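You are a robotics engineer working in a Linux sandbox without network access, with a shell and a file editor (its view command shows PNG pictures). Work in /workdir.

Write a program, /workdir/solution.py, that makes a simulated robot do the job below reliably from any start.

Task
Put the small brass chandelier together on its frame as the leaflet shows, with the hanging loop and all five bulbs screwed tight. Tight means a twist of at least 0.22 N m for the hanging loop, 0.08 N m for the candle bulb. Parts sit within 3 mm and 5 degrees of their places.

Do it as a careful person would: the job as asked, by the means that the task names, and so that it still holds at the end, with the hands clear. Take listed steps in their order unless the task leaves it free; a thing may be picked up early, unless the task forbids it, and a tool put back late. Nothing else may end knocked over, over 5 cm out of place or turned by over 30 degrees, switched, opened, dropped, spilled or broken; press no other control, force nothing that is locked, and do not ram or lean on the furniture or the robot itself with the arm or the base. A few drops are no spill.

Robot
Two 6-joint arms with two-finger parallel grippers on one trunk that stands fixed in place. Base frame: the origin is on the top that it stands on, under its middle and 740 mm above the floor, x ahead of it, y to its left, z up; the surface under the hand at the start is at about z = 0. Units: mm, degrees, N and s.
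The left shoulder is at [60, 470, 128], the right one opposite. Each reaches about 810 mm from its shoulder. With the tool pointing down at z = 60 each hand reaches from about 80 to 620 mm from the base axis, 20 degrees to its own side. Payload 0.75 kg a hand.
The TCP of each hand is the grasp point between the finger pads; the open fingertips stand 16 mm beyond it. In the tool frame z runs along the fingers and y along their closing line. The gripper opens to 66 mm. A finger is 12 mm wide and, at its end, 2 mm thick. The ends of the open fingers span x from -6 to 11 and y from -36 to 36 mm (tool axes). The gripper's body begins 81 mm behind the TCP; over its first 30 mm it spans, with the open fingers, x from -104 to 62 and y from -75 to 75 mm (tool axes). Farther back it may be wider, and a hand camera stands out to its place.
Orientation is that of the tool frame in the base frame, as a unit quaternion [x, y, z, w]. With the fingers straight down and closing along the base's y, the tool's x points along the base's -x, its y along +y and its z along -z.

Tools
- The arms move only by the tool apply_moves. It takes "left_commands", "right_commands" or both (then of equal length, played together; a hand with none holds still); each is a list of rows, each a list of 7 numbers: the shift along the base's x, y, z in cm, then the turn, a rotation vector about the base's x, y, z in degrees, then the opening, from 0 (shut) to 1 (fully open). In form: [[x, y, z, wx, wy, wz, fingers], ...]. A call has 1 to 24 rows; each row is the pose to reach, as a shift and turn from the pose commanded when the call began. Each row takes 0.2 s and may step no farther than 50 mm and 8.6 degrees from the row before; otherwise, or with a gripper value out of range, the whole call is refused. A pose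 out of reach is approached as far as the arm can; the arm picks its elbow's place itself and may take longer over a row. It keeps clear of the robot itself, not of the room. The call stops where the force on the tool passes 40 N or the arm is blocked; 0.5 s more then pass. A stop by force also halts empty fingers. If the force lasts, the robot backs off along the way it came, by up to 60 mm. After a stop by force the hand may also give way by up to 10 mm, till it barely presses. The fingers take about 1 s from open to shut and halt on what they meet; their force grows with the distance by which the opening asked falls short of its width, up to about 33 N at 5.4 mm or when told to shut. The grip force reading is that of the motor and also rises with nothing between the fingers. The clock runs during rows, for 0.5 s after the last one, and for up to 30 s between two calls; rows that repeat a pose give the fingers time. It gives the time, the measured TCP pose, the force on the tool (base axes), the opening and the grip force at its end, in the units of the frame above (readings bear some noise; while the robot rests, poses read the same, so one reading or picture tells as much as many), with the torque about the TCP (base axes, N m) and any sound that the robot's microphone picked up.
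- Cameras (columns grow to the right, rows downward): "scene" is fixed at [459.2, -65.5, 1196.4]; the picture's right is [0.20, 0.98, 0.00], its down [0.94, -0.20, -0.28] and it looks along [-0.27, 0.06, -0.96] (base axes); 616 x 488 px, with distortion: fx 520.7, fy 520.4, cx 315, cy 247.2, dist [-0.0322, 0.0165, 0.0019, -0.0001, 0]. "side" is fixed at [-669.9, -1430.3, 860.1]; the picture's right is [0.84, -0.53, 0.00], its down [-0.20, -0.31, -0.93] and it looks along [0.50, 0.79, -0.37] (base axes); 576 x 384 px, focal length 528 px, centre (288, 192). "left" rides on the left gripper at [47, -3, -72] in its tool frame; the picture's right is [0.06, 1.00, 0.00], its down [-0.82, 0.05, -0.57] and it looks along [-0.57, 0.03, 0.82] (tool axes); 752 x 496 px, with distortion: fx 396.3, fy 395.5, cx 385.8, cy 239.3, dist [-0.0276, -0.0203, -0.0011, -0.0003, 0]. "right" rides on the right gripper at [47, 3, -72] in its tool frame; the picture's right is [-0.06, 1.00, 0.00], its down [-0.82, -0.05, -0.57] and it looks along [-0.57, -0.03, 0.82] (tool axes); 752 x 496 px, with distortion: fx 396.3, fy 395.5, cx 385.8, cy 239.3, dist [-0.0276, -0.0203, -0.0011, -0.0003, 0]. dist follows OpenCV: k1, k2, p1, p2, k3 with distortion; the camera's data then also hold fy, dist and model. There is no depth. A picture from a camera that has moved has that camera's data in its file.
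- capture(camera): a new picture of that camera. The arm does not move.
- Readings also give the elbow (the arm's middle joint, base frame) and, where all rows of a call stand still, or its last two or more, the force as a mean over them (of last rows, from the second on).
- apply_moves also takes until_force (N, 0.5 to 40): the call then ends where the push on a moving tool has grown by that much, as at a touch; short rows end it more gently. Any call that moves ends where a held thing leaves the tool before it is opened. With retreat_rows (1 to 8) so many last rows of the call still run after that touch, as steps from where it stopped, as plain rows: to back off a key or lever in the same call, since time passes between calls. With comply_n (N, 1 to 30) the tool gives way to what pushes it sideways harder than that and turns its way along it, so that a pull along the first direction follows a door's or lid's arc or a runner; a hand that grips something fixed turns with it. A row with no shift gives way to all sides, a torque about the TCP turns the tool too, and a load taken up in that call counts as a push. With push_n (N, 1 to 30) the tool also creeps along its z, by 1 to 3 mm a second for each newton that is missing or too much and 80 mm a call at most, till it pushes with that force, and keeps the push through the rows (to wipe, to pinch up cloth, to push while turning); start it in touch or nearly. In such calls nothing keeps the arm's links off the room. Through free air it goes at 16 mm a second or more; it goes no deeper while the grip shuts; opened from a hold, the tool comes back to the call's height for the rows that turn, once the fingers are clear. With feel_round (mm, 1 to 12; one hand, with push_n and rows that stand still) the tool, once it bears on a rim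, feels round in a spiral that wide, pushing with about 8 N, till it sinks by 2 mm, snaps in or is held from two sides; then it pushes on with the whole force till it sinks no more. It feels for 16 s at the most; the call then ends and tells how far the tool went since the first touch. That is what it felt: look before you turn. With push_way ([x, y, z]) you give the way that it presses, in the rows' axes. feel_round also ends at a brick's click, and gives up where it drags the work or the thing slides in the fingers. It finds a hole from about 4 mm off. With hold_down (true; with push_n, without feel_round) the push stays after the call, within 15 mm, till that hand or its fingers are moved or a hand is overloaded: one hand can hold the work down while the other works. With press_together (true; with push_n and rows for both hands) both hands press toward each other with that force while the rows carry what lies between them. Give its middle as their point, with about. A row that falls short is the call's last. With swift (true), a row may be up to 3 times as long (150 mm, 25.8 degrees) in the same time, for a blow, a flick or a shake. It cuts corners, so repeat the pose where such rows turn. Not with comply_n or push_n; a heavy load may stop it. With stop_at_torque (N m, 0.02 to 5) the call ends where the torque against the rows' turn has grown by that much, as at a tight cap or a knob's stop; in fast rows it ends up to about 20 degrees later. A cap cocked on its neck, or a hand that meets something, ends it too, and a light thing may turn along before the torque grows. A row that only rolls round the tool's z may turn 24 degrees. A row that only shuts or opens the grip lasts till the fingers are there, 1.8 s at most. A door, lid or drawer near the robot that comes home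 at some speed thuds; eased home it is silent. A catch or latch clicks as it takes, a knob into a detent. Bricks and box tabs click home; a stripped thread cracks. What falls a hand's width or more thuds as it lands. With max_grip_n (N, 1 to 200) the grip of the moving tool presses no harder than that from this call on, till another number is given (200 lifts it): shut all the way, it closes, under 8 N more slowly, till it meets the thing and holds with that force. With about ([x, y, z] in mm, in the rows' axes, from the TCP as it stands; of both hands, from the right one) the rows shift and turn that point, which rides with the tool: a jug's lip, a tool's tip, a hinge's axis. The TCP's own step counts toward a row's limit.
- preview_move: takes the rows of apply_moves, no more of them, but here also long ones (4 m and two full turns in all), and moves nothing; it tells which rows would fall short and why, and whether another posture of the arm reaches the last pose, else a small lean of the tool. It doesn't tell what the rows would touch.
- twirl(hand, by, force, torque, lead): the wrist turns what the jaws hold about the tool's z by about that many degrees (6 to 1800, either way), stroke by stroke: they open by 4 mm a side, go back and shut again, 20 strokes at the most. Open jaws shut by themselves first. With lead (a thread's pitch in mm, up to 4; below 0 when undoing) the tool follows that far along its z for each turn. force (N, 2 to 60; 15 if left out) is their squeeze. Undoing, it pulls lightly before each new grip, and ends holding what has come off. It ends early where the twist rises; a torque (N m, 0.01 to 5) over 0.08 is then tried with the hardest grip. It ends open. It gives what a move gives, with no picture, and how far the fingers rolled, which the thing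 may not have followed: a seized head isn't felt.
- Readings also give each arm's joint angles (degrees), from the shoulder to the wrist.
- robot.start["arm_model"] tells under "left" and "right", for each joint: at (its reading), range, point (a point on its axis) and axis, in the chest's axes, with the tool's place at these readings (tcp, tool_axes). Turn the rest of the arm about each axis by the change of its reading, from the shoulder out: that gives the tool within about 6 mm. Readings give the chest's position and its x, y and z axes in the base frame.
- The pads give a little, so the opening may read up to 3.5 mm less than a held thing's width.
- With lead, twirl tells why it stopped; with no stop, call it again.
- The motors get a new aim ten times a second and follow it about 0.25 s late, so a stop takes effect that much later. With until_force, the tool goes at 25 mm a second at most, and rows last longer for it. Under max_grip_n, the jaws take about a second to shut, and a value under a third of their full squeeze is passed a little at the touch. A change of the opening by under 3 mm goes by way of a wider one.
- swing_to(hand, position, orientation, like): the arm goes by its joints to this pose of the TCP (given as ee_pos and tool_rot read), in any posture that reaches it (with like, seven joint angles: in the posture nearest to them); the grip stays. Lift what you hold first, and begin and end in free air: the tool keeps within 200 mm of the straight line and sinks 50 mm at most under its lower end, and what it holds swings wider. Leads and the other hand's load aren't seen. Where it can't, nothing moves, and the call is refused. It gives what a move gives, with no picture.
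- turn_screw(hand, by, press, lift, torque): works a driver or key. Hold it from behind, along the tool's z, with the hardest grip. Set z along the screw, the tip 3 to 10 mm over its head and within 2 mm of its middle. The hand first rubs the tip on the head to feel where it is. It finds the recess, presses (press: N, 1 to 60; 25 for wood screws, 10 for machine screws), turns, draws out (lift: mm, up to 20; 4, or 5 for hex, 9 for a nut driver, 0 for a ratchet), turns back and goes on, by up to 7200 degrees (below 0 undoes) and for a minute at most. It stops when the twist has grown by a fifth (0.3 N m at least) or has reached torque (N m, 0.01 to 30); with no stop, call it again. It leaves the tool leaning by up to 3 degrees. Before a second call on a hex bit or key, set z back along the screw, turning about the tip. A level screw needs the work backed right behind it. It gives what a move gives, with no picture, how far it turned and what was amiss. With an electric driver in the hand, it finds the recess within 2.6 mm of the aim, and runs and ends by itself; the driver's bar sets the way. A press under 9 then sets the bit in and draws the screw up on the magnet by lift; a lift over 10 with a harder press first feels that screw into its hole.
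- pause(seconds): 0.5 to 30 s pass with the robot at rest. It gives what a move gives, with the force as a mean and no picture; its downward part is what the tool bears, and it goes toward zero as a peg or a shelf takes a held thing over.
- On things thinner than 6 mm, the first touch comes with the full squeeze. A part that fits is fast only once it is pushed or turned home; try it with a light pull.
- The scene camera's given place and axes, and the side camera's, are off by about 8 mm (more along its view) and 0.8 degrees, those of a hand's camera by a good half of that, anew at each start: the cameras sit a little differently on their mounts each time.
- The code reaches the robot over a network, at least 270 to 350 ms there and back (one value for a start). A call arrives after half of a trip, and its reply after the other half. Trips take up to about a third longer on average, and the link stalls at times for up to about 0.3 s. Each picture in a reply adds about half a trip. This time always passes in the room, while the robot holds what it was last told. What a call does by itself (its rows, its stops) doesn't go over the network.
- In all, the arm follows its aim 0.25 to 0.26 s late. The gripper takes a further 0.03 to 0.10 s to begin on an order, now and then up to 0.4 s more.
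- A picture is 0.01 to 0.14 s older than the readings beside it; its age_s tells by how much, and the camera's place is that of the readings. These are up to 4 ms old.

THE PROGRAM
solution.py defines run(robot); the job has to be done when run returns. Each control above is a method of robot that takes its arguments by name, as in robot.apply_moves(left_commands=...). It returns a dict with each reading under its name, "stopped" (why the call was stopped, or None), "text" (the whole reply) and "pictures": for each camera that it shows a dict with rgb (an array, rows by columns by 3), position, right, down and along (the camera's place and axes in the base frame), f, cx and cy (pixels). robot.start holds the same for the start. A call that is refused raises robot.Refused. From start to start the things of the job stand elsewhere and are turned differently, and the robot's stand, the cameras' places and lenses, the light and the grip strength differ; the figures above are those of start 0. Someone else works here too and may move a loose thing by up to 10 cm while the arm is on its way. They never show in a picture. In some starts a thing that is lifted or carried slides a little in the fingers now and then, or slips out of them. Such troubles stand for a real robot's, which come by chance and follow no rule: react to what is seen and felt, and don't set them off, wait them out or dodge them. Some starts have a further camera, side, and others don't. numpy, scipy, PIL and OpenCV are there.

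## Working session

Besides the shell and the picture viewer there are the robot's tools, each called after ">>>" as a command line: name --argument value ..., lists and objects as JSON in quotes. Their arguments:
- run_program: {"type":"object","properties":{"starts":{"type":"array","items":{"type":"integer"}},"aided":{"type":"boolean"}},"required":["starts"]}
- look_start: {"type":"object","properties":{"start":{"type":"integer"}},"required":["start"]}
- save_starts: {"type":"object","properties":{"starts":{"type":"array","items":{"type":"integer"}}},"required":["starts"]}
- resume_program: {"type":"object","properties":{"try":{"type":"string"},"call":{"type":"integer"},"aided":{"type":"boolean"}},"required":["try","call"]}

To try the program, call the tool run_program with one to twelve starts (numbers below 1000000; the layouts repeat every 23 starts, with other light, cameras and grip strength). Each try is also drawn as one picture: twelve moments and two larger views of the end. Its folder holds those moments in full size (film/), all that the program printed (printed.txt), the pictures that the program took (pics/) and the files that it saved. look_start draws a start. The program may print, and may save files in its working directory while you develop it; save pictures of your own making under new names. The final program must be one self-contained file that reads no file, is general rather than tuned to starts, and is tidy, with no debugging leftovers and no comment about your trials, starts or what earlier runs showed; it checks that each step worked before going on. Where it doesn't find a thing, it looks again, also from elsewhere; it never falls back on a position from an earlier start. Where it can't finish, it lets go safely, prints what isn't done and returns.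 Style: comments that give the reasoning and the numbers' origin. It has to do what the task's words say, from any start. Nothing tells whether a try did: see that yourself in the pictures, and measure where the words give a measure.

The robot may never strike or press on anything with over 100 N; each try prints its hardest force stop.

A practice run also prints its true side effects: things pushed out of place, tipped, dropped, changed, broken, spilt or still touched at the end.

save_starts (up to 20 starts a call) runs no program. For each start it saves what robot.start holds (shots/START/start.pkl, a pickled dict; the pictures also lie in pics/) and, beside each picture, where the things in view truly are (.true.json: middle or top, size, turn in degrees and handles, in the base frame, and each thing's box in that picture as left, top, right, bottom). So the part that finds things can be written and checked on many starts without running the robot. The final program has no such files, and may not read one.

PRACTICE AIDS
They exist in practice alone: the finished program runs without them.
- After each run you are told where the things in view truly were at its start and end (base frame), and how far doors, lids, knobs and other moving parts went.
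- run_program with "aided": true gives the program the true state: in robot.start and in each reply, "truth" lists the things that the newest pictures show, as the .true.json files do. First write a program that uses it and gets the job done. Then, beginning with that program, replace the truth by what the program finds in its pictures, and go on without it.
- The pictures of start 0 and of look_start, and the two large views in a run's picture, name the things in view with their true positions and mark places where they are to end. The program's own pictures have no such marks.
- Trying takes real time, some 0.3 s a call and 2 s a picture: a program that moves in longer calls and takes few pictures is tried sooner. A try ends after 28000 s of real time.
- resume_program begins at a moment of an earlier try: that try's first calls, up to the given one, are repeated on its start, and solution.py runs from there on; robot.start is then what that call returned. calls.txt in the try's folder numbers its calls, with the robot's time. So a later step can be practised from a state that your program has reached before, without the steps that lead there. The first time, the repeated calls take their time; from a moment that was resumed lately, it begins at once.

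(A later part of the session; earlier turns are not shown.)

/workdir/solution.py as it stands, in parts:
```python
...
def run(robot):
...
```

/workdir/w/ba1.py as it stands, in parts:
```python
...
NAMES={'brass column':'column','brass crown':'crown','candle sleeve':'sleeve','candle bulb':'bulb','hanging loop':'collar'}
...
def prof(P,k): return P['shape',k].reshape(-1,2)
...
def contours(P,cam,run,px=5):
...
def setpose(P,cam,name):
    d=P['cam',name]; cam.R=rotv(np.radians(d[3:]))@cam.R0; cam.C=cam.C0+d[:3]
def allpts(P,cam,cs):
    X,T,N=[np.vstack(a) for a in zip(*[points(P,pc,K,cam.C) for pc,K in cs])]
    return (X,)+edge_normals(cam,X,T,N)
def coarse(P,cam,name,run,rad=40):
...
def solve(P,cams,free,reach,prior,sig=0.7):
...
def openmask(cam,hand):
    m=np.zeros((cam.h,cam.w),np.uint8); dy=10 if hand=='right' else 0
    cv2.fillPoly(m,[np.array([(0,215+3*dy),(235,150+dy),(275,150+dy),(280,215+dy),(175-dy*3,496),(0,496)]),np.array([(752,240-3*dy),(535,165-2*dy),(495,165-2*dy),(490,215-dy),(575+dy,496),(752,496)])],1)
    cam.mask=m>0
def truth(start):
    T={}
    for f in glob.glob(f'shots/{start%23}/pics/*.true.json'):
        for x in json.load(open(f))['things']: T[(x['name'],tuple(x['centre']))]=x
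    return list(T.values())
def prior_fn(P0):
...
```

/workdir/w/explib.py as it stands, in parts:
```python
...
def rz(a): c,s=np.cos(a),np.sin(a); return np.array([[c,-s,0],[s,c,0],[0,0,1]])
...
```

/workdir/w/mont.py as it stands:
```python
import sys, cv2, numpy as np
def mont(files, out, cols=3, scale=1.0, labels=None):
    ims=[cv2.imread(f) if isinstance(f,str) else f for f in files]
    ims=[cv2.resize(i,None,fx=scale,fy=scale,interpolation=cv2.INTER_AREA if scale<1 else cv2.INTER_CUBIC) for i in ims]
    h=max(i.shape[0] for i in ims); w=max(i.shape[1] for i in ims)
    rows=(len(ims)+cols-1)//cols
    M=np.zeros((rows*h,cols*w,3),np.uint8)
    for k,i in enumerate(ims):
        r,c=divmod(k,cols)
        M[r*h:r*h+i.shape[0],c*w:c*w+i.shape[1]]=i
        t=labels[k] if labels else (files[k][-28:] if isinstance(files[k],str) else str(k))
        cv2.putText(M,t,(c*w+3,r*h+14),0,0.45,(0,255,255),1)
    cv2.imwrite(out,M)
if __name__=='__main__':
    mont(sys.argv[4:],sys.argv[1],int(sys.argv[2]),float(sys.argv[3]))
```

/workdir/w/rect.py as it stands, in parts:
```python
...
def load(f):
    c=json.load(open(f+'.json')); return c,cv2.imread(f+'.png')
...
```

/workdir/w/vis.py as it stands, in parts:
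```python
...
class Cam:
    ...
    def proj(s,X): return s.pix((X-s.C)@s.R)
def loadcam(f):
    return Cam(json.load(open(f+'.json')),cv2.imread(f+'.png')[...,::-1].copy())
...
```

>>> run_program --starts '[9,14]'

```text
start 9: the program ran to its end; ended at 276 s after 200 calls; force stops 0; side effects: none; picture: runs/007_start9/film.png
truly, at the start (base frame, mm): brass column middle [260.0, 141.0, 41.0], turned -56.0 degrees; brass crown middle [473.0, 241.0, 12.0], turned -74.0 degrees; candle sleeve middle [213.0, 428.0, 29.0], turned -86.0 degrees; candle sleeve middle [132.0, 328.0, 29.0], turned -95.0 degrees; candle sleeve middle [167.0, 205.0, 29.0], turned -111.0 degrees; candle sleeve middle [215.0, 321.0, 29.0], turned -102.0 degrees; candle sleeve middle [207.0, 269.0, 29.0], turned -107.0 degrees; hanging loop middle [266.0, 457.0, 27.0], turned -84.0 degrees; candle bulb middle [313.0, -173.0, 52.0], turned -121.0 degrees; candle bulb middle [279.0, -229.0, 52.0], turned -121.0 degrees; candle bulb middle [245.0, -285.0, 52.0], turned -121.0 degrees; candle bulb middle [352.0, -235.0, 52.0], turned -121.0 degrees; candle bulb middle [318.0, -291.0, 52.0], turned -121.0 degrees; bulb holder middle [307.0, -246.0, 11.0], turned -121.0 degrees; leaflet middle [563.0, -288.0, 133.0], turned -89.0 degrees
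truly, at the end (base frame, mm): brass column middle [260.0, 141.0, 41.0], turned -56.0 degrees; brass crown middle [473.0, 241.0, 12.0], turned -74.0 degrees; candle sleeve middle [213.0, 428.0, 29.0], turned -86.0 degrees; candle sleeve middle [132.0, 328.0, 29.0], turned -95.0 degrees; candle sleeve middle [167.0, 205.0, 29.0], turned -111.0 degrees; candle sleeve middle [215.0, 321.0, 29.0], turned -102.0 degrees; candle sleeve middle [207.0, 269.0, 29.0], turned -107.0 degrees; hanging loop middle [266.0, 457.0, 27.0], turned -84.0 degrees; candle bulb middle [313.0, -173.0, 52.0], turned -121.0 degrees; candle bulb middle [279.0, -229.0, 52.0], turned -121.0 degrees; candle bulb middle [245.0, -285.0, 52.0], turned -121.0 degrees; candle bulb middle [352.0, -235.0, 52.0], turned -121.0 degrees; candle bulb middle [318.0, -291.0, 52.0], turned -121.0 degrees; bulb holder middle [307.0, -246.0, 11.0], turned -121.0 degrees; tall side middle [320.0, 724.0, 51.0], turned 0.0 degrees; leaflet middle [563.0, -288.0, 133.0], turned -89.0 degrees
grip left 65.8 0.0 [257.6, 301.2, 383.3]
grip left 53.1 0.1 [257.6, 300.1, 382.1]
grip left 42.9 0.2 [256.9, 299.6, 382.0]
grip left 33.3 0.0 [256.8, 299.4, 381.7]
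grip left 22.7 0.1 [257.0, 299.5, 381.9]
grip left 13.0 0.0 [257.2, 299.6, 382.0]
grip left 5.9 0.0 [257.0, 299.5, 381.5]
grip left 0.1 21.9 [257.2, 299.6, 381.8]
grip right 65.9 0.1 [260.3, -302.7, 386.5]
grip right 52.8 0.1 [260.6, -301.6, 385.7]
grip right 43.1 0.1 [260.2, -300.8, 385.8]
grip right 33.1 0.1 [259.9, -300.7, 385.3]
grip right 23.2 0.1 [259.9, -300.7, 385.3]
grip right 13.0 0.0 [260.5, -301.0, 384.6]
grip right 5.9 0.0 [260.7, -301.1, 384.7]
grip right 0.0 21.7 [260.6, -301.1, 384.7]

start 14: the program ran to its end; ended at 225 s after 136 calls; force stops 0; side effects: none; picture: runs/007_start14/film.png
truly, at the start (base frame, mm): brass column middle [410.0, 265.0, 41.0], turned -107.0 degrees; brass crown middle [377.0, 369.0, 12.0], turned -84.0 degrees; candle sleeve middle [89.0, 329.0, 29.0], turned -114.0 degrees; candle sleeve middle [58.0, 274.0, 29.0], turned -95.0 degrees; candle sleeve middle [210.0, 189.0, 29.0], turned -130.0 degrees; candle sleeve middle [233.0, 350.0, 29.0], turned -104.0 degrees; candle sleeve middle [271.0, 223.0, 29.0], turned -122.0 degrees; hanging loop middle [311.0, 449.0, 27.0], turned -124.0 degrees; candle bulb middle [295.0, -214.0, 52.0], turned -117.0 degrees; candle bulb middle [265.0, -273.0, 52.0], turned -117.0 degrees; candle bulb middle [235.0, -332.0, 52.0], turned -117.0 degrees; candle bulb middle [339.0, -273.0, 52.0], turned -117.0 degrees; candle bulb middle [309.0, -332.0, 52.0], turned -117.0 degrees; bulb holder middle [295.0, -288.0, 11.0], turned -117.0 degrees; leaflet middle [547.0, -206.0, 133.0], turned -87.0 degrees
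truly, at the end (base frame, mm): brass column middle [410.0, 265.0, 41.0], turned -107.0 degrees; brass crown middle [377.0, 369.0, 12.0], turned -84.0 degrees; candle sleeve middle [89.0, 329.0, 29.0], turned -114.0 degrees; candle sleeve middle [58.0, 274.0, 29.0], turned -95.0 degrees; candle sleeve middle [210.0, 189.0, 29.0], turned -130.0 degrees; candle sleeve middle [233.0, 350.0, 29.0], turned -104.0 degrees; candle sleeve middle [271.0, 223.0, 29.0], turned -122.0 degrees; hanging loop middle [311.0, 449.0, 27.0], turned -124.0 degrees; candle bulb middle [295.0, -214.0, 52.0], turned -117.0 degrees; candle bulb middle [265.0, -273.0, 52.0], turned -117.0 degrees; candle bulb middle [235.0, -332.0, 52.0], turned -117.0 degrees; candle bulb middle [339.0, -273.0, 52.0], turned -117.0 degrees; candle bulb middle [309.0, -332.0, 52.0], turned -117.0 degrees; bulb holder middle [295.0, -288.0, 11.0], turned -117.0 degrees; tall side middle [270.0, 724.0, 51.0], turned 0.0 degrees; leaflet middle [547.0, -206.0, 133.0], turned -87.0 degrees
IK? left [300.22027566 139.28545769 305.27206666] [  51.6   40.5   14.9    9.3  147.5 -160.7]
SHORT 17 ['left hand out of reach, approached as far as the arm can: row 10 (row 10: joint 5 at its end (1 is at the shoulder); short by 4.0 mm and 3.0 degrees)']
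grip left 65.9 0.1 [257.2, 299.5, 385.3]
grip left 53.1 0.1 [257.1, 299.0, 385.4]
grip left 43.2 0.1 [257.3, 299.0, 385.1]
grip left 33.3 0.0 [257.3, 298.7, 384.9]
grip left 23.4 0.0 [257.3, 298.4, 384.6]
grip left 12.8 0.1 [257.2, 298.2, 384.4]
grip left 6.0 0.1 [257.5, 298.3, 384.7]
grip left 0.0 26.1 [257.5, 298.3, 384.5]
grip right 65.9 0.2 [258.7, -302.8, 385.4]
grip right 53.4 0.0 [258.7, -302.6, 385.1]
grip right 43.0 0.0 [258.8, -302.3, 384.8]
grip right 33.1 0.0 [258.9, -301.9, 384.5]
grip right 23.2 0.0 [259.0, -301.4, 384.1]
grip right 12.7 0.0 [258.9, -301.4, 384.1]
grip right 6.0 0.1 [258.9, -301.3, 384.2]
grip right 0.0 25.8 [258.9, -301.3, 384.1]
```

```bash
cd /workdir; ls runs; grep -c . runs/*_start9/printed.txt; grep -v grip runs/*_start9/printed.txt runs/*_start14/printed.txt
```

```text
003_start0
004_start19
005_start0
006_start16
007_start14
007_start9
16
runs/007_start14/printed.txt:IK? left [300.22027566 139.28545769 305.27206666] [  51.6   40.5   14.9    9.3  147.5 -160.7]
runs/007_start14/printed.txt:SHORT 17 ['left hand out of reach, approached as far as the arm can: row 10 (row 10: joint 5 at its end (1 is at the shoulder); short by 4.0 mm and 3.0 degrees)']
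```

```bash
cd /workdir; cat > w/ba3.py <<'E'
from ba1 import *
import ba1
P1=pickle.load(open('w/P1.pkl','rb')); run=sys.argv[1]
def captures(run):
    L=pickle.load(open(f'runs/{run}/log.pkl','rb')); out=[]
    files=sorted(os.path.basename(f)[:-4] for f in glob.glob(f'runs/{run}/pics/*.png') if not os.path.basename(f).startswith('000'))
    caps=[(i,e) for i,e in enumerate(L) if e['kind']=='capture']
    assert len(files)==len(caps),(len(files),len(caps))
    for f,(i,e) in zip(files,caps):
        assert f.split('_')[1]==e['kw']['camera']
        prev=[x for x in L[:i] if x['kind']!='capture']
        out.append((f,e['state'],prev[-2].get('state',prev[-2]['r']) if len(prev)>1 else None))
    return out
if __name__=='__main__':
    P={k:v for k,v in P1.items() if k[0]=='shape'}; P['frame',run]=np.array([300,5,0.]); cams={}
    for f,s,_ in captures(run):
        h=f.split('_')[1]
        if h in('left','right') and s[h+'_ee_pos'][2]<370:
            c=loadcam(f'runs/{run}/pics/{f}'); openmask(c,h); cams[run,f]=c; P['cam',(run,f)]=np.zeros(6)
    prior=prior_fn({k:v.copy() for k,v in P.items()})
    for name,c in cams.items(): coarse(P,c,name,name[0],50)
    for reach in(16,12,10,8,6,5,4,3): st,cv=solve(P,cams,lambda k:k[0] in('cam',),reach,prior)
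    # frame position from the parts
    Q=dict(P)
    for j,t in enumerate(truth(int(run.split('start')[1]))):
        if t['name'] in NAMES: Q['part',run,NAMES[t['name']],j]=np.array(t['centre'][:2])
    T={k:v.copy() for k,v in Q.items() if k[0]=='part'}
    pr=lambda k:([30,30],T[k])
    sub={n:c for n,c in cams.items() if st[n][1]>0.75}
    for reach in(24,20,16,12,8,6,4,3): solve(Q,sub,lambda k:k[0]=='part',reach,pr)
    for k in T: print(k,T[k],Q[k]-T[k])
    for k in P:
        if k[0]=='cam': print(k[1][1],P[k],st[k[1]][0],st[k[1]][1])
    pickle.dump((Q,T,st),open(f'w/P_{run}.pkl','wb'))
E
export OMP_NUM_THREADS=1 OPENBLAS_NUM_THREADS=1; (time python3 w/ba3.py 007_start9 > w/o1.txt) 2>&1 | grep real & python3 w/ba3.py 007_start14 > w/o2.txt; wait; head -60 w/o1.txt; head -13 w/o2.txt
```

```text
real	1m29.107s
('part', '007_start9', 'column', 0) [260. 141.] [0.   1.44]
('part', '007_start9', 'crown', 1) [473. 241.] [-1.23  3.57]
('part', '007_start9', 'sleeve', 2) [213. 428.] [ 4.34 -1.14]
('part', '007_start9', 'sleeve', 3) [132. 328.] [  7.   -16.18]
('part', '007_start9', 'sleeve', 4) [167. 205.] [ 9.6  -0.48]
('part', '007_start9', 'sleeve', 5) [215. 321.] [ -4.39 -12.43]
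('part', '007_start9', 'sleeve', 6) [207. 269.] [-7.14  7.63]
('part', '007_start9', 'collar', 7) [266. 457.] [-3.98 29.37]
('part', '007_start9', 'bulb', 8) [ 313. -173.] [-1.42 -1.39]
('part', '007_start9', 'bulb', 9) [ 279. -229.] [ 2.85 13.04]
('part', '007_start9', 'bulb', 10) [ 245. -285.] [ 1.9  12.45]
('part', '007_start9', 'bulb', 11) [ 352. -235.] [ 0.18 -1.53]
('part', '007_start9', 'bulb', 12) [ 318. -291.] [-1.71  4.42]
005_left [  7.06 -13.04  -0.98   0.31   2.5   -6.02] 472 0.44
007_left [-1.42  9.53  0.98 -6.92 -1.43  1.57] 169 0.45
010_left [  5.12  -1.13 -10.11   5.58   0.8   -2.69] 241 0.49
013_left [-45.63  -7.64  -1.98  -0.04   0.4   -1.96] 383 0.91
015_left [-10.4   -6.84  -4.72  -1.48   1.85  -6.85] 326 0.48
018_left [-41.47  -4.8    1.63   0.01  -0.06  -2.66] 326 0.76
020_left [-43.65  -7.34  -0.51  -0.06  -0.18  -2.23] 337 0.93
022_left [-4.89  1.55 -3.21 -0.12  0.61 -6.12] 399 0.4
025_left [-5.4   1.87 -1.57  2.24  2.48 -4.46] 216 0.39
027_left [-26.32 -13.7   -4.56  -0.21   1.66  -4.27] 410 0.52
030_left [-21.88   4.94   8.04  -0.73   2.95  -4.92] 374 0.48
032_left [-1.12 -1.78 -8.51 -0.92  4.32 -6.24] 328 0.44
035_left [-44.3   -8.2   -2.24  -0.43   0.22  -2.03] 456 0.89
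037_left [-43.9   -8.09  -2.12  -0.36   0.28  -2.04] 465 0.89
039_left [-3.43  4.49  6.97 -4.93 -2.24 -3.86] 235 0.43
042_left [-50.57  -8.12  -2.16   0.62   0.96  -1.92] 271 0.96
044_left [-5.4  13.69  9.56 -0.47  6.91 -2.29] 301 0.47
047_left [-32.95  -2.47  -2.45   0.24   2.38  -2.96] 250 0.54
049_left [-8.61  7.72 16.68  0.54  4.26 -6.91] 162 0.43
052_left [-5.13  4.83 -4.7  -2.28  3.7  -6.11] 239 0.42
054_left [-7.06  4.87  0.36 -1.68  3.74 -5.9 ] 284 0.46
056_left [-6.28 -5.29 -3.7   0.02  4.81 -5.17] 397 0.42
059_left [-4.27  2.32 12.69  0.84  4.37 -4.81] 277 0.44
062_left [-16.13  15.16  11.25   0.52   0.36  -5.32] 446 0.58
064_left [-6.85  0.07 -5.14 -2.73  3.57 -2.37] 373 0.44
067_left [-4.47  2.66 -8.73 -1.32  4.27 -5.78] 461 0.43
069_left [-4.01 -4.55 10.04  0.37  7.8   0.26] 216 0.4
071_left [ 0.96 -1.11  8.32 -0.41  8.5  -0.35] 219 0.42
074_left [-0.2  -4.41 -8.41 -0.94  3.36 -7.78] 320 0.46
076_left [-8.44 10.74  7.04  0.33  0.85 -6.9 ] 330 0.5
079_left [-7.44  4.93 11.99 -2.21  6.12 -3.3 ] 441 0.43
081_left [-1.03 -2.57  3.57  1.6   7.5  -4.35] 266 0.32
084_left [-10.13  -9.52  -1.1    0.17   1.54  -6.21] 407 0.52
086_left [-10.32   6.97   9.4   -3.24   5.96  -1.87] 447 0.46
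088_left [-9.98  4.8  11.66 -2.23  5.2  -3.37] 431 0.43
091_left [-18.31   1.06  -9.94  -1.12   0.27  -4.01] 285 0.57
093_left [-2.5   1.64  4.48 -0.84  2.56 -7.09] 308 0.42
096_left [-19.58   3.02  10.09  -0.06   3.46  -5.35] 369 0.53
098_left [-1.97 -5.33 -3.74 -0.49  1.89 -7.45] 230 0.54
125_right [ -0.86 -11.28   3.76   1.19   6.31   2.22] 275 0.45
128_right [ -9.65 -16.28  12.5    2.03   4.68  -0.21] 272 0.43
130_right [-17.51  -4.87  13.25  -0.02   6.18   0.5 ] 320 0.55
132_right [-14.61 -13.97  15.86   1.54   6.41  -0.31] 243 0.43
135_right [ 4.22 -3.7   1.24  2.44  3.64  5.02] 192 0.4
137_right [-3.29  0.07 -1.69  1.77  4.01  0.26] 435 0.46
139_right [-4.67  0.01 -0.94  1.7   3.97  0.13] 442 0.44
141_right [-11.21  -7.03   3.94   2.38   6.48   0.31] 315 0.35
('part', '007_start14', 'column', 0) [410. 265.] [-0.16 -5.75]
('part', '007_start14', 'crown', 1) [377. 369.] [-0.42 -8.06]
('part', '007_start14', 'sleeve', 2) [ 89. 329.] [ 0.33 -8.09]
('part', '007_start14', 'sleeve', 3) [ 58. 274.] [ 0.34 -6.98]
('part', '007_start14', 'sleeve', 4) [210. 189.] [-0.02 -5.89]
('part', '007_start14', 'sleeve', 5) [233. 350.] [ 0.33 -9.3 ]
('part', '007_start14', 'sleeve', 6) [271. 223.] [ 0.11 -4.9 ]
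('part', '007_start14', 'collar', 7) [311. 449.] [ -0.59 -10.24]
('part', '007_start14', 'bulb', 8) [ 295. -214.] [-0.05 -5.08]
('part', '007_start14', 'bulb', 9) [ 265. -273.] [ 0.17 -4.95]
('part', '007_start14', 'bulb', 10) [ 235. -332.] [ 0.41 -4.61]
('part', '007_start14', 'bulb', 11) [ 339. -273.] [-0.06 -5.37]
('part', '007_start14', 'bulb', 12) [ 309. -332.] [ 0.13 -4.96]
```

```bash
cd /workdir; cat > w/frames.py <<'E'
from ba1 import *
P1=pickle.load(open('w/P1.pkl','rb')); out={}
ims=[]
for s in range(23):
    run=f's{s}'; P={k:v for k,v in P1.items() if k[0]=='shape'}
    c=loadcam(f'shots/{s}/pics/000_scene'); name=(run,'scene'); P['cam',name]=np.zeros(6)
    F=cv2.GaussianBlur(c.feat,(0,0),0.8); gx=cv2.Sobel(F,cv2.CV_32F,1,0)/8; gy=cv2.Sobel(F,cv2.CV_32F,0,1)/8
    a=(gx*gx-gy*gy).sum(2); b=2*(gx*gy).sum(2); m=np.hypot(a,b); w=1/(m+25); a=cv2.GaussianBlur(a*w,(0,0),.8); b=cv2.GaussianBlur(b*w,(0,0),.8)
    best=(-1,)
    for yaw in range(-36,36,3):
        P['frame',run]=np.array([320,0,yaw*1.]); X,u,n=allpts(P,c,contours(P,c,run,3)); ca=n[:,0]**2-n[:,1]**2; cb=2*n[:,0]*n[:,1]
        G=np.mgrid[-90:91:3,-90:91:3].reshape(2,-1).T; U=c.proj(X[None]+np.c_[G,0*G[:,0]][:,None]).astype(np.float32)
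        S=(cv2.remap(a,U[...,0],U[...,1],1)*ca+cv2.remap(b,U[...,0],U[...,1],1)*cb).mean(1)
        if S.max()>best[0]: best=(S.max(),np.r_[G[S.argmax()]+[320,0],yaw*1.])
    P['frame',run]=best[1].copy()
    Q={k:v for k,v in P.items()}
    for j,t in enumerate(truth(s)):
        if t['name'] in NAMES: Q['part',run,NAMES[t['name']],j]=np.array(t['centre'][:2])
    # camera from the true boxes
    from scipy.optimize import least_squares
    T=[t for t in json.load(open(f'shots/{s}/pics/000_scene.true.json'))['things'] if t['name'] in NAMES]
    def f(d):
        Q['cam',name]=d; setpose(Q,c,name); return np.r_[(c.proj(np.array([t['centre'] for t in T]))-[(np.array(t['box'][:2])+t['box'][2:])/2-.5 for t in T]).ravel(),d[:3]/8,d[3:]/.8]
    u0=c.proj(np.r_[best[1][:2],80]); f(least_squares(f,np.zeros(6),loss='soft_l1').x)
    Q['frame',run][:2]=least_squares(lambda p:c.proj(np.r_[p,80])-u0,best[1][:2]).x
    pr=lambda k:([8,8,8,.8,.8,.8],np.zeros(6)) if k[0]=='cam' else ([30,30,10],Q[k].copy())
    for reach in(4,3,3,2,2): st,cv=solve(Q,{name:c},lambda k:k[0] in('cam','frame'),reach,pr)
    print(s,round(best[0],2),best[1],Q['frame',run],Q['cam',name],st[name][1],flush=True); out[s]=Q['frame',run]
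pickle.dump(out,open('w/frames.pkl','wb'))
E
time python3 w/frames.py
```

```text
0 0.5 [299.  21.   0.] [300.06  10.6   -0.01] [ -3.81  -2.26 -14.85  -0.35  -0.23   0.09] 0.86
1 0.55 [311.   9.   0.] [300.3   10.16  -0.06] [  2.19   8.47 -13.79  -0.33   0.25   0.7 ] 0.91
2 0.48 [311.  27.   0.] [300.38  10.73  -0.07] [-3.21 -2.85 -0.86 -0.68  0.29  0.08] 0.88
3 0.53 [305.   6.   0.] [300.19  10.25  -0.1 ] [ 4.41 -1.1  -6.2   0.54  0.31 -0.39] 0.91
4 0.58 [284.   6.   0.] [300.35   9.84  -0.  ] [ 12.97   5.04 -17.49  -0.06  -0.54  -0.11] 0.92Traceback (most recent call last):
  File "/workdir/w/frames.py", line 24, in <module>
    u0=c.proj(np.r_[best[1][:2],80]); f(least_squares(f,np.zeros(6),loss='soft_l1').x)
                                        ~~~~~~~~~~~~~^^^^^^^^^^^^^^^^^^^^^^^^^^^^^^
    return func(*args, **kwargs)
    vector_fun = VectorFunction(
        fun_wrapped,
    ...<6 lines>...
        workers=workers
    )
    self._update_fun()
    ~~~~~~~~~~~~~~~~^^
    self.f = self.fun_wrapped(xp_copy(self.x))
             ~~~~~~~~~~~~~~~~^^^^^^^^^^^^^^^^^
    return np.atleast_1d(self.fun(x))
                         ~~~~~~~~^^^
    return self.f(x, *self.args, **self.kwargs)
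           ~~~~~~^^^^^^^^^^^^^^^^^^^^^^^^^^^^^^
  File "/workdir/w/frames.py", line 23, in f
    Q['cam',name]=d; setpose(Q,c,name); return np.r_[(c.proj(np.array([t['centre'] for t in T]))-[(np.array(t['box'][:2])+t['box'][2:])/2-.5 for t in T]).ravel(),d[:3]/8,d[3:]/.8]
                                                                                                            ~^^^^^^^
KeyError: 'box'

real	1m39.649s
user	1m23.410s
sys	0m20.101s
```

```bash
cd /workdir; sed -i "s/if t\['name'\] in NAMES\]$/if t['name'] in NAMES and 'box' in t]/; s/range(-36,36,3)/range(-6,7,6)/; s/for s in range(23)/for s in range(5,23)/" w/frames.py; time python3 w/frames.py
```

```text
5 0.42 [302.  -9.   0.] [300.38  11.05  -0.26] [  0.73   6.1  -11.01   0.72  -0.04   0.85] 0.8
6 0.39 [305.  21.   0.] [300.19  10.21  -0.02] [ 0.67 -1.63 -9.24 -0.4   0.25 -0.12] 0.82
7 0.58 [302.   3.   0.] [299.66  10.29  -0.02] [-0.33  1.01  0.81  0.26  0.08  0.1 ] 0.86
8 0.4 [293.   0.   0.] [299.94  10.    -0.01] [ 1.53  2.46  3.99  0.4  -0.3  -0.05] 0.85
9 0.46 [338.  -3.   0.] [350.21  10.13   0.  ] [-0.3   0.54  3.69  0.5  -0.57  0.37] 0.84
10 0.47 [299.  -6.   0.] [300.31   9.9   -0.06] [  3.84   2.15 -12.72   0.65  -0.04  -0.13] 0.85
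11 0.59 [299.   9.   0.] [300.07  10.84  -0.07] [-0.18  2.48 -9.35  0.01 -0.07  0.09] 0.86
12 0.45 [365.   6.   0.] [350.63   9.67   0.01] [  1.4   -2.29 -11.95   0.34   0.48  -0.19] 0.8
13 0.53 [290.  -9.   0.] [299.76   9.78   0.03] [  6.26  -0.82 -11.84   0.66  -0.3    0.14] 0.85
14 0.55 [302.  15.   0.] [299.99  10.34   0.01] [-1.82 -2.3  -8.22 -0.09  0.07 -0.28] 0.88
15 0.53 [308.   3.   0.] [299.97   9.63  -0.01] [-0.34  2.06  3.45  0.23  0.4  -0.18] 0.87
16 0.56 [290.  -6.   0.] [300.36  10.02  -0.05] [ 2.38  0.64 -2.62  0.56 -0.46  0.5 ] 0.9
17 0.45 [305.   9.   0.] [300.24   9.89  -0.1 ] [  9.95  -4.04 -16.85  -0.03   0.31   0.3 ] 0.9
18 0.52 [302. -12.   0.] [300.05  10.17  -0.04] [ 1.18  1.51 -2.95  1.14  0.03 -0.1 ] 0.9
19 0.53 [293.   9.   0.] [300.47   9.86  -0.06] [-0.55  2.28 -1.24 -0.17 -0.44  0.06] 0.9
20 0.49 [290.  24.   0.] [300.07  10.21   0.02] [ 4.62 -1.74 -5.79 -0.33 -0.36 -0.67] 0.88
21 0.46 [299.  12.   0.] [300.26   9.45  -0.08] [  5.41   4.17 -11.2   -0.58  -0.04   0.78] 0.85
22 0.51 [299.  -3.   0.] [300.03  10.18  -0.08] [-0.85  2.33  7.69  0.71  0.02  0.02] 0.88
real	0m47.876s
user	0m42.152s
sys	0m7.169s
```

>>> save_starts --starts '[23,32,42,55,65,1000,1003,500019,777777]'

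```text
shots/23: start.pkl, pics/000_scene.true.json, pics/000_right.true.json, pics/000_left.true.json, pics/000_side.true.json
shots/32: start.pkl, pics/000_scene.true.json, pics/000_right.true.json, pics/000_left.true.json, pics/000_side.true.json
shots/42: start.pkl, pics/000_scene.true.json, pics/000_right.true.json, pics/000_left.true.json, pics/000_side.true.json
shots/55: start.pkl, pics/000_scene.true.json, pics/000_right.true.json, pics/000_left.true.json, pics/000_side.true.json
shots/65: start.pkl, pics/000_scene.true.json, pics/000_right.true.json, pics/000_left.true.json, pics/000_side.true.json
shots/1000: start.pkl, pics/000_scene.true.json, pics/000_right.true.json, pics/000_left.true.json, pics/000_side.true.json
shots/1003: start.pkl, pics/000_scene.true.json, pics/000_right.true.json, pics/000_left.true.json, pics/000_side.true.json
shots/500019: start.pkl, pics/000_scene.true.json, pics/000_right.true.json, pics/000_left.true.json, pics/000_side.true.json
shots/777777: start.pkl, pics/000_scene.true.json, pics/000_right.true.json, pics/000_left.true.json, pics/000_side.true.json
```

```bash
cd /workdir; python3 - <<'E'
import json,pickle,glob
def tr(s):
    T={}
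    for f in glob.glob(f'shots/{s}/pics/*.true.json'):
        for x in json.load(open(f))['things']: T[(x['name'],tuple(x['centre']))]=x
    return T
for s in [23,32,42,55,65,1000,1003,500019,777777]:
    A=tr(s);B=tr(s%23)
    d=pickle.load(open(f'shots/{s}/start.pkl','rb'))
    print(s,s%23,set(A)^set(B),[v['centre'] for v in A.values() if v['tilt']],list(d['pictures']),d['pictures']['scene']['position'],d['pictures']['scene']['f'],d['pictures']['left']['f'],d['left_ee_pos'])
E
python3 w/mont.py w/a.png 3 0.75 shots/{23,32,42,55,65,1000,1003,500019,777777}/pics/000_left.png
```

```text
23 0 {('candle bulb', (247.0, -328.0, 52.0)), ('hanging loop', (313.0, 314.0, 27.0)), ('hanging loop', (312.0, 314.0, 27.0)), ('brass crown', (371.0, 381.0, 12.0)), ('candle bulb', (247.0, -327.0, 52.0)), ('candle sleeve', (223.0, 453.0, 29.0)), ('candle bulb', (320.0, -319.0, 52.0)), ('brass crown', (371.0, 382.0, 12.0)), ('candle bulb', (320.0, -318.0, 52.0)), ('candle sleeve', (222.0, 453.0, 29.0))} [] ['scene', 'right', 'left', 'side'] [ 374.4  119.4 1219.1] 488.6 396.3 [264.3, 116.7, 330.0]
32 9 set() [] ['scene', 'right', 'left', 'side'] [ 240.6 -188.  1214.9] 456.3 396.3 [255.2, 135.9, 306.2]
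42 19 {('hanging loop', (354.0, 463.0, 27.0)), ('hanging loop', (354.0, 464.0, 27.0))} [[123.0, 243.0, 12.0]] ['scene', 'right', 'left', 'side'] [ 119.9 -130.  1245.2] 506.7 396.3 [267.6, 107.7, 306.0]
55 9 {('candle bulb', (318.0, -292.0, 52.0)), ('candle bulb', (318.0, -291.0, 52.0)), ('leaflet', (563.0, -288.0, 133.0)), ('candle bulb', (244.0, -285.0, 52.0)), ('candle sleeve', (132.0, 327.0, 29.0)), ('leaflet', (563.0, -289.0, 133.0)), ('candle bulb', (245.0, -285.0, 52.0)), ('candle sleeve', (132.0, 328.0, 29.0))} [] ['scene', 'right', 'left', 'side'] [-114.8  -50.8 1174.5] 526.1 396.3 [307.8, 174.7, 306.1]
65 19 set() [[123.0, 243.0, 12.0]] ['scene', 'right', 'left', 'side'] [ 240.2 -490.6 1498.6] 640.6 396.3 [271.7, 97.0, 305.7]
1000 11 {('candle sleeve', (233.0, 353.0, 29.0)), ('candle sleeve', (234.0, 353.0, 29.0)), ('candle sleeve', (266.0, 443.0, 29.0)), ('candle sleeve', (266.0, 444.0, 29.0)), ('candle bulb', (268.0, -353.0, 52.0)), ('candle bulb', (248.0, -290.0, 52.0)), ('candle bulb', (248.0, -291.0, 52.0)), ('candle bulb', (268.0, -354.0, 52.0))} [] ['scene', 'right', 'left', 'side'] [-121.5  -83.3 1082.4] 600.0 396.3 [270.9, 99.2, 305.9]
1003 14 set() [] ['scene', 'right', 'left', 'side'] [ 190.1  -28.8 1225.4] 480.7 396.3 [292.5, 198.5, 306.8]
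500019 22 set() [] ['scene', 'right', 'left', 'side'] [ -73.5    1.6 1077.3] 601.4 396.3 [260.7, 125.9, 306.1]
777777 9 set() [] ['scene', 'right', 'left', 'side'] [-214.4  -21.6 1524.1] 640.6 396.3 [296.5, 192.9, 306.2]
```

View /workdir/w/a.png

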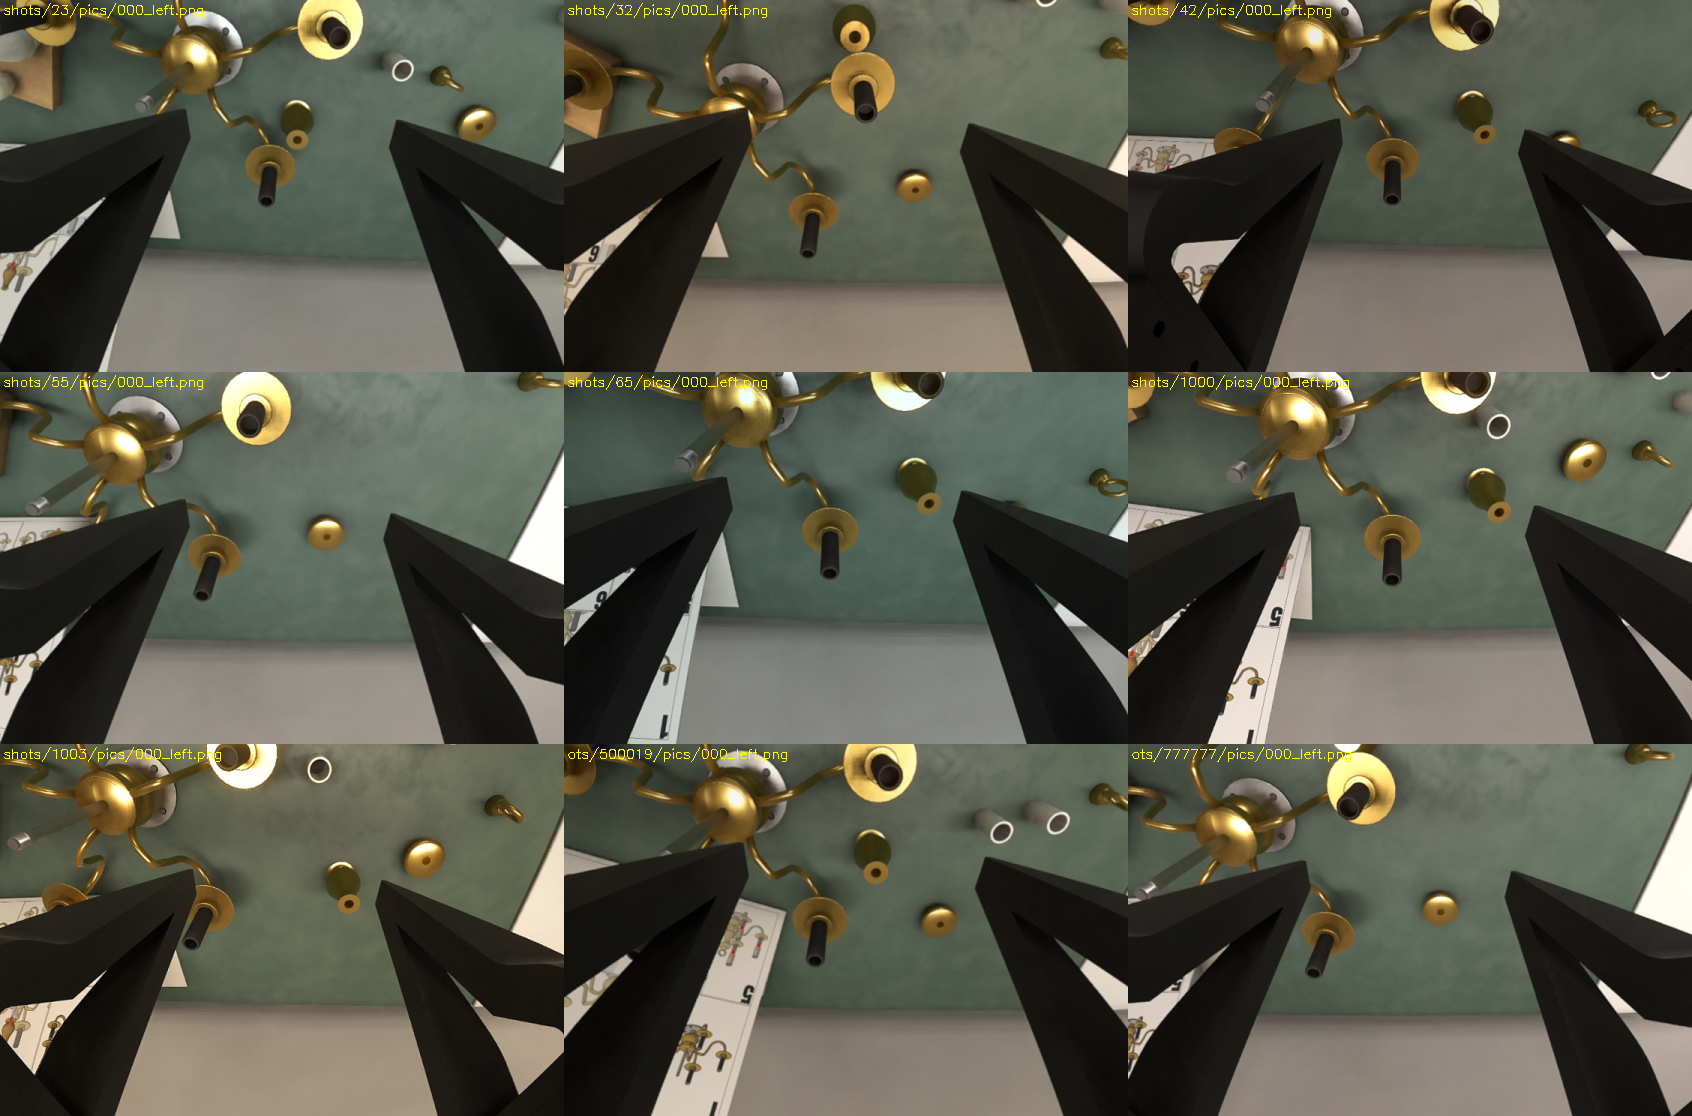

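```bash
cd /workdir; export OMP_NUM_THREADS=1 OPENBLAS_NUM_THREADS=1; sed -i "s/np.array(\[300,5,0.\])/np.array([350 if 'start9' in run else 300,10,0.])/; s/for reach in(24,20,16,12,8,6,4,3)/for reach in(6,4,3)/" w/ba3.py; python3 w/ba3.py 007_start9 > w/o1.txt & python3 w/ba3.py 007_start14 > w/o2.txt; wait
cat > w/ba4.py <<'E'
from ba1 import *
P=pickle.load(open('w/P1.pkl','rb')); cams={}
P={k:v for k,v in P.items() if k[0]!='part'}
P['frame','005_start0']=np.array([300,10,0.]); P['frame','006_start16']=np.array([300,10,0.])
for k in P:
    if k[0]=='cam' and k[1][0]=='006_start16': P[k]=np.array([-6,2.,-5,1.5,-1.6,-1.4]) if 'right' in k[1][1] else np.array([-3.2,2,-.5,-.6,.2,.4])
for run in('007_start9','007_start14'):
    Q,T,st=pickle.load(open(f'w/P_{run}.pkl','rb'))
    for k,v in Q.items():
        if k[0]=='frame' or k[0]=='cam' and st[k[1]][1]>0.7: P[k]=v
for k in list(P):
    if k[0]=='frame':
        for j,t in enumerate(truth(int(k[1].split('start')[1]))):
            if t['name'] in NAMES: P['part',k[1],NAMES[t['name']],j]=np.array(t['centre'][:2])
    if k[0]=='cam':
        run,n=k[1]; c=loadcam(f'runs/{run}/pics/{n}'); openmask(c,n[4:]); c.rgb=None if len(cams)>30 else c.rgb; c.feat=c.feat.astype(np.float32); cams[k[1]]=c
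print(len(cams))
prior=prior_fn({k:v.copy() for k,v in P.items()})
sub={n:c for n,c in cams.items() if n[0]=='006_start16'}
for reach in(16,12,8,6,4): solve(P,sub,lambda k:k[0]=='cam' and k[1] in sub,reach,prior)
for reach in(4,3,3,2.5,2.5,2.5): st,cv=solve(P,cams,lambda k:k[0]!='frame',reach,prior)
for k in P:
    if k[0]=='shape': print(k[1],prof(P,k[1]).round(1).tolist())
print([ (n[1],st[n][1]) for n in sub], np.mean([s[1] for s in st.values()]))
pickle.dump((P,st,cv),open('w/P2.pkl','wb'))
E
time python3 w/ba4.py; head -13 w/o1.txt
```

```text
151
socket [[0.0, 91.6], [9.0, 91.6], [9.0, 147.8], [6.5, 149.7], [5.9, 149.7], [0.0, 149.7]]
cup [[0.0, 80.4], [6.0, 80.4], [10.8, 86.0], [14.1, 90.6], [0.0, 90.6]]
dish [[0.0, 75.7], [10.7, 75.7], [31.6, 80.1], [31.6, 80.6], [0.0, 80.6]]
stem [[0.0, 80.9], [4.9, 80.9], [4.9, 198.2], [3.9, 200.5], [0.0, 200.5]]
hub [[0.0, 66.4], [30.7, 66.4], [30.7, 80.5], [21.5, 85.1], [0.0, 86.4]]
ball [[0.0, 14.8], [14.7, 18.9], [27.2, 29.2], [33.4, 40.4], [30.5, 51.9], [22.2, 58.0], [0.0, 58.0]]
base [[0.0, 0.0], [44.2, 0.0], [44.2, 3.8], [0.0, 3.8]]
column [[0.0, -0.0], [20.6, -0.0], [20.6, 0.3], [14.8, 3.1], [13.1, 7.6], [15.4, 12.1], [21.3, 19.0], [22.5, 27.7], [20.0, 35.2], [12.9, 52.7], [10.1, 64.2], [9.6, 72.2], [11.0, 77.3], [13.0, 79.5], [5.0, 79.5], [-0.0, 79.5]]
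crown [[0.0, -0.0], [14.5, -0.0], [12.7, 2.8], [12.7, 7.4], [18.9, 10.8], [25.2, 13.2], [25.6, 17.6], [21.3, 19.8], [11.5, 21.6], [4.8, 21.8], [0.0, 21.8]]
sleeve [[0.0, -0.0], [12.0, -0.0], [12.0, 57.0], [9.8, 57.0], [0.0, 57.0]]
bulb [[0.0, -0.0], [2.1, -0.0], [5.0, 3.2], [5.0, 11.6], [8.6, 11.6], [13.4, 24.7], [16.6, 34.1], [17.3, 47.5], [15.6, 57.2], [10.7, 71.4], [4.6, 83.5], [0.5, 88.0], [0.0, 88.0]]
collar [[0.0, -0.0], [12.6, -0.0], [11.6, 5.5], [8.4, 13.3], [6.0, 16.5], [0.0, 17.6]]
arm [[30.5, 75.7], [42.5, 91.6], [52.3, 94.8], [69.1, 95.7], [74.0, 88.2], [89.2, 39.6], [105.5, 27.3], [120.1, 25.8], [137.0, 35.1], [145.7, 51.1], [148.9, 79.3]]
misc [[148.0, 3.8]]
[('000_left', np.float64(0.92)), ('000_right', np.float64(0.53)), ('005_right', np.float64(0.6)), ('007_right', np.float64(0.43)), ('009_right', np.float64(0.46)), ('012_right', np.float64(0.87)), ('014_right', np.float64(0.87))] 0.892450331125828
('part', '007_start9', 'column', 0) [260. 141.] [-0.09  0.14]
('part', '007_start9', 'crown', 1) [473. 241.] [-0.21 -0.15]
('part', '007_start9', 'sleeve', 2) [213. 428.] [-0.41  0.25]
('part', '007_start9', 'sleeve', 3) [132. 328.] [ 0.01 -0.65]
('part', '007_start9', 'sleeve', 4) [167. 205.] [ 0.07 -0.17]
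('part', '007_start9', 'sleeve', 5) [215. 321.] [ 0.13 -0.14]
('part', '007_start9', 'sleeve', 6) [207. 269.] [-0.23 -0.36]
('part', '007_start9', 'collar', 7) [266. 457.] [-0.06 -1.16]
('part', '007_start9', 'bulb', 8) [ 313. -173.] [0.24 0.29]
('part', '007_start9', 'bulb', 9) [ 279. -229.] [-0.14 -0.03]
('part', '007_start9', 'bulb', 10) [ 245. -285.] [-0.49 -0.33]
('part', '007_start9', 'bulb', 11) [ 352. -235.] [ 0.42 -0.26]
('part', '007_start9', 'bulb', 12) [ 318. -291.] [ 0.02 -0.52]
real	3m3.330s
user	3m1.311s
sys	0m1.756s
```

```bash
cd /workdir; cat > w/err1.py <<'E'
from ba3 import *
from scipy.optimize import least_squares
P,st,cv=pickle.load(open('w/P2.pkl','rb'))
def rx(a): c,s=np.cos(a),np.sin(a); return np.array([[1,0,0],[0,c,-s],[0,s,c]])
def ry(a): c,s=np.cos(a),np.sin(a); return np.array([[c,0,s],[0,1,0],[-s,0,c]])
def q6(h,q): 
    sg=-1 if h=='left' else 1; q=np.radians(q); return np.array([sg*q[0],q[1],q[3],sg*q[4],q[5],sg*q[6]])
def fk(h,q):
    S=np.array([60,470 if h=='left' else -470,128.]); R1=rz(q[0]); R2=R1@ry(q[1]); E=S+R2@[59.5,0,300]; R3=R2@ry(q[2]); W=E+R3@[0,0,300]
    R4=R3@rz(q[3]); R5=R4@ry(q[4]); R6=R5@rz(q[5]); T=W+R6@[0,0,199.8]
    ax=np.array([R1[:,2],R2[:,1],R3[:,1],R4[:,2],R5[:,1],R6[:,2]]); pt=np.array([S,S,E,W,W,W])
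    return T,R6,ax,pt
def grav(h,q):
    T,R,ax,pt=fk(h,q); S,E,W=pt[1],pt[2],pt[3]
    M=[(0.79,S+(E-S)*.68,1),(0.74,E+(W-E)*.55,2),(0.115,W+R[:,2]*45,4),(0.7,W+R@[-8,0,95],5)]
    t=np.zeros(6)
    for m,c,l in M:
        for j in range(l+1): t[j]+=np.cross(c-pt[j],[0,0,-9.81*m])@ax[j]/1000
    return t
def data(run,h):
    D=[]
    for f,s,prev in captures(run):
        k=('cam',(run,f))
        if k in P and f.endswith(h) and st[k[1]][1]>0.75:
            c=json.load(open(f'runs/{run}/pics/{f}.json')); U,_,V=np.linalg.svd(np.array([c['right'],c['down'],c['along']]).T); Rr=U@V; Cr=np.array(c['position'])
            d=P[k]; D.append(dict(f=f,q=q6(h,s[h+'_joint angles']),qp=q6(h,prev[h+'_joint angles']),Rr=Rr,Cr=Cr,d=d,cv=cv[k],F=np.array(s[h+'_wrist_force']),M=np.array(s[h+'_moment']),p=np.array(s[h+'_ee_pos']),R=Rot.from_quat(s[h+'_tool_rot']).as_matrix()))
    return D
def design(h,e,terms):
    T,R,ax,pt=fk(h,e['q']); C=e['Cr']
    J=np.vstack([np.cross(ax,C-pt).T*np.pi/180,ax.T]); cols=[];names=[]
    M=np.zeros((6,6)); M[:3,:3]=R; M[3:,3:]=R; cols+=list(M.T); names+=['mx','my','mz','mrx','mry','mrz']
    cols+=list(J.T[:5]); names+=[f'o{i+1}' for i in range(5)]
    g=grav(h,e['q'])
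    if 'g' in terms: cols+=list((J*g).T[1:]); names+=[f'g{i+1}' for i in range(1,6)]
    if 's' in terms: cols+=list((J*np.tanh(g/0.03)).T[3:]); names+=[f'sg{i+1}' for i in range(3,6)]
    if 'b' in terms: cols+=list((J*np.sign(e['q']-e['qp'])).T); names+=[f'b{i+1}' for i in range(6)]
    if 'l' in terms: cols+=list((J*e['q']).T); names+=[f'l{i+1}' for i in range(6)]
    if 'c' in terms: cols+=list((J*np.sin(e['q'])).T)+list((J*np.cos(e['q'])).T); names+=[f'sin{i+1}' for i in range(6)]+[f'cos{i+1}' for i in range(6)]
    if 'B' in terms:
        S=pt[0]; cols+=[np.r_[v,0,0,0] for v in np.eye(3)]+[np.r_[np.cross(v,C-S)*np.pi/180,v] for v in np.eye(3)[:2]]; names+=['Bx','By','Bz','Brx','Bry']
    return np.array(cols).T,names,J
if __name__=='__main__':
  for run in('007_start9','007_start14'):
    for h in('left','right'):
        D=data(run,h); print('=====',run,h,len(D))
        for terms in('','g','gb','gs','gbs','gbsl','gbsc','gbsB'):
            A=np.vstack([design(h,e,terms)[0] for e in D]); names=design(h,D[0],terms)[1]; y=np.concatenate([e['d'] for e in D]); w=np.tile([1,1,1,4,4,4.],len(D))
            x=np.linalg.solve((A.T*w*w)@A+1e-2*np.eye(len(names)),(A.T*w*w)@y); r=(y-A@x).reshape(-1,6)
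            print(terms,r.std(0), ' '.join(f'{n}={v:.2f}' for n,v in zip(names,x)) if terms in('g','gbs') else '')
E
python3 w/err1.py
```

```text
Traceback (most recent call last):
  File "/workdir/w/err1.py", line 1, in <module>
    from ba3 import *
  File "/workdir/w/ba3.py", line 3, in <module>
    P1=pickle.load(open('w/P1.pkl','rb')); run=sys.argv[1]
                                               ~~~~~~~~^^^
IndexError: list index out of range
```

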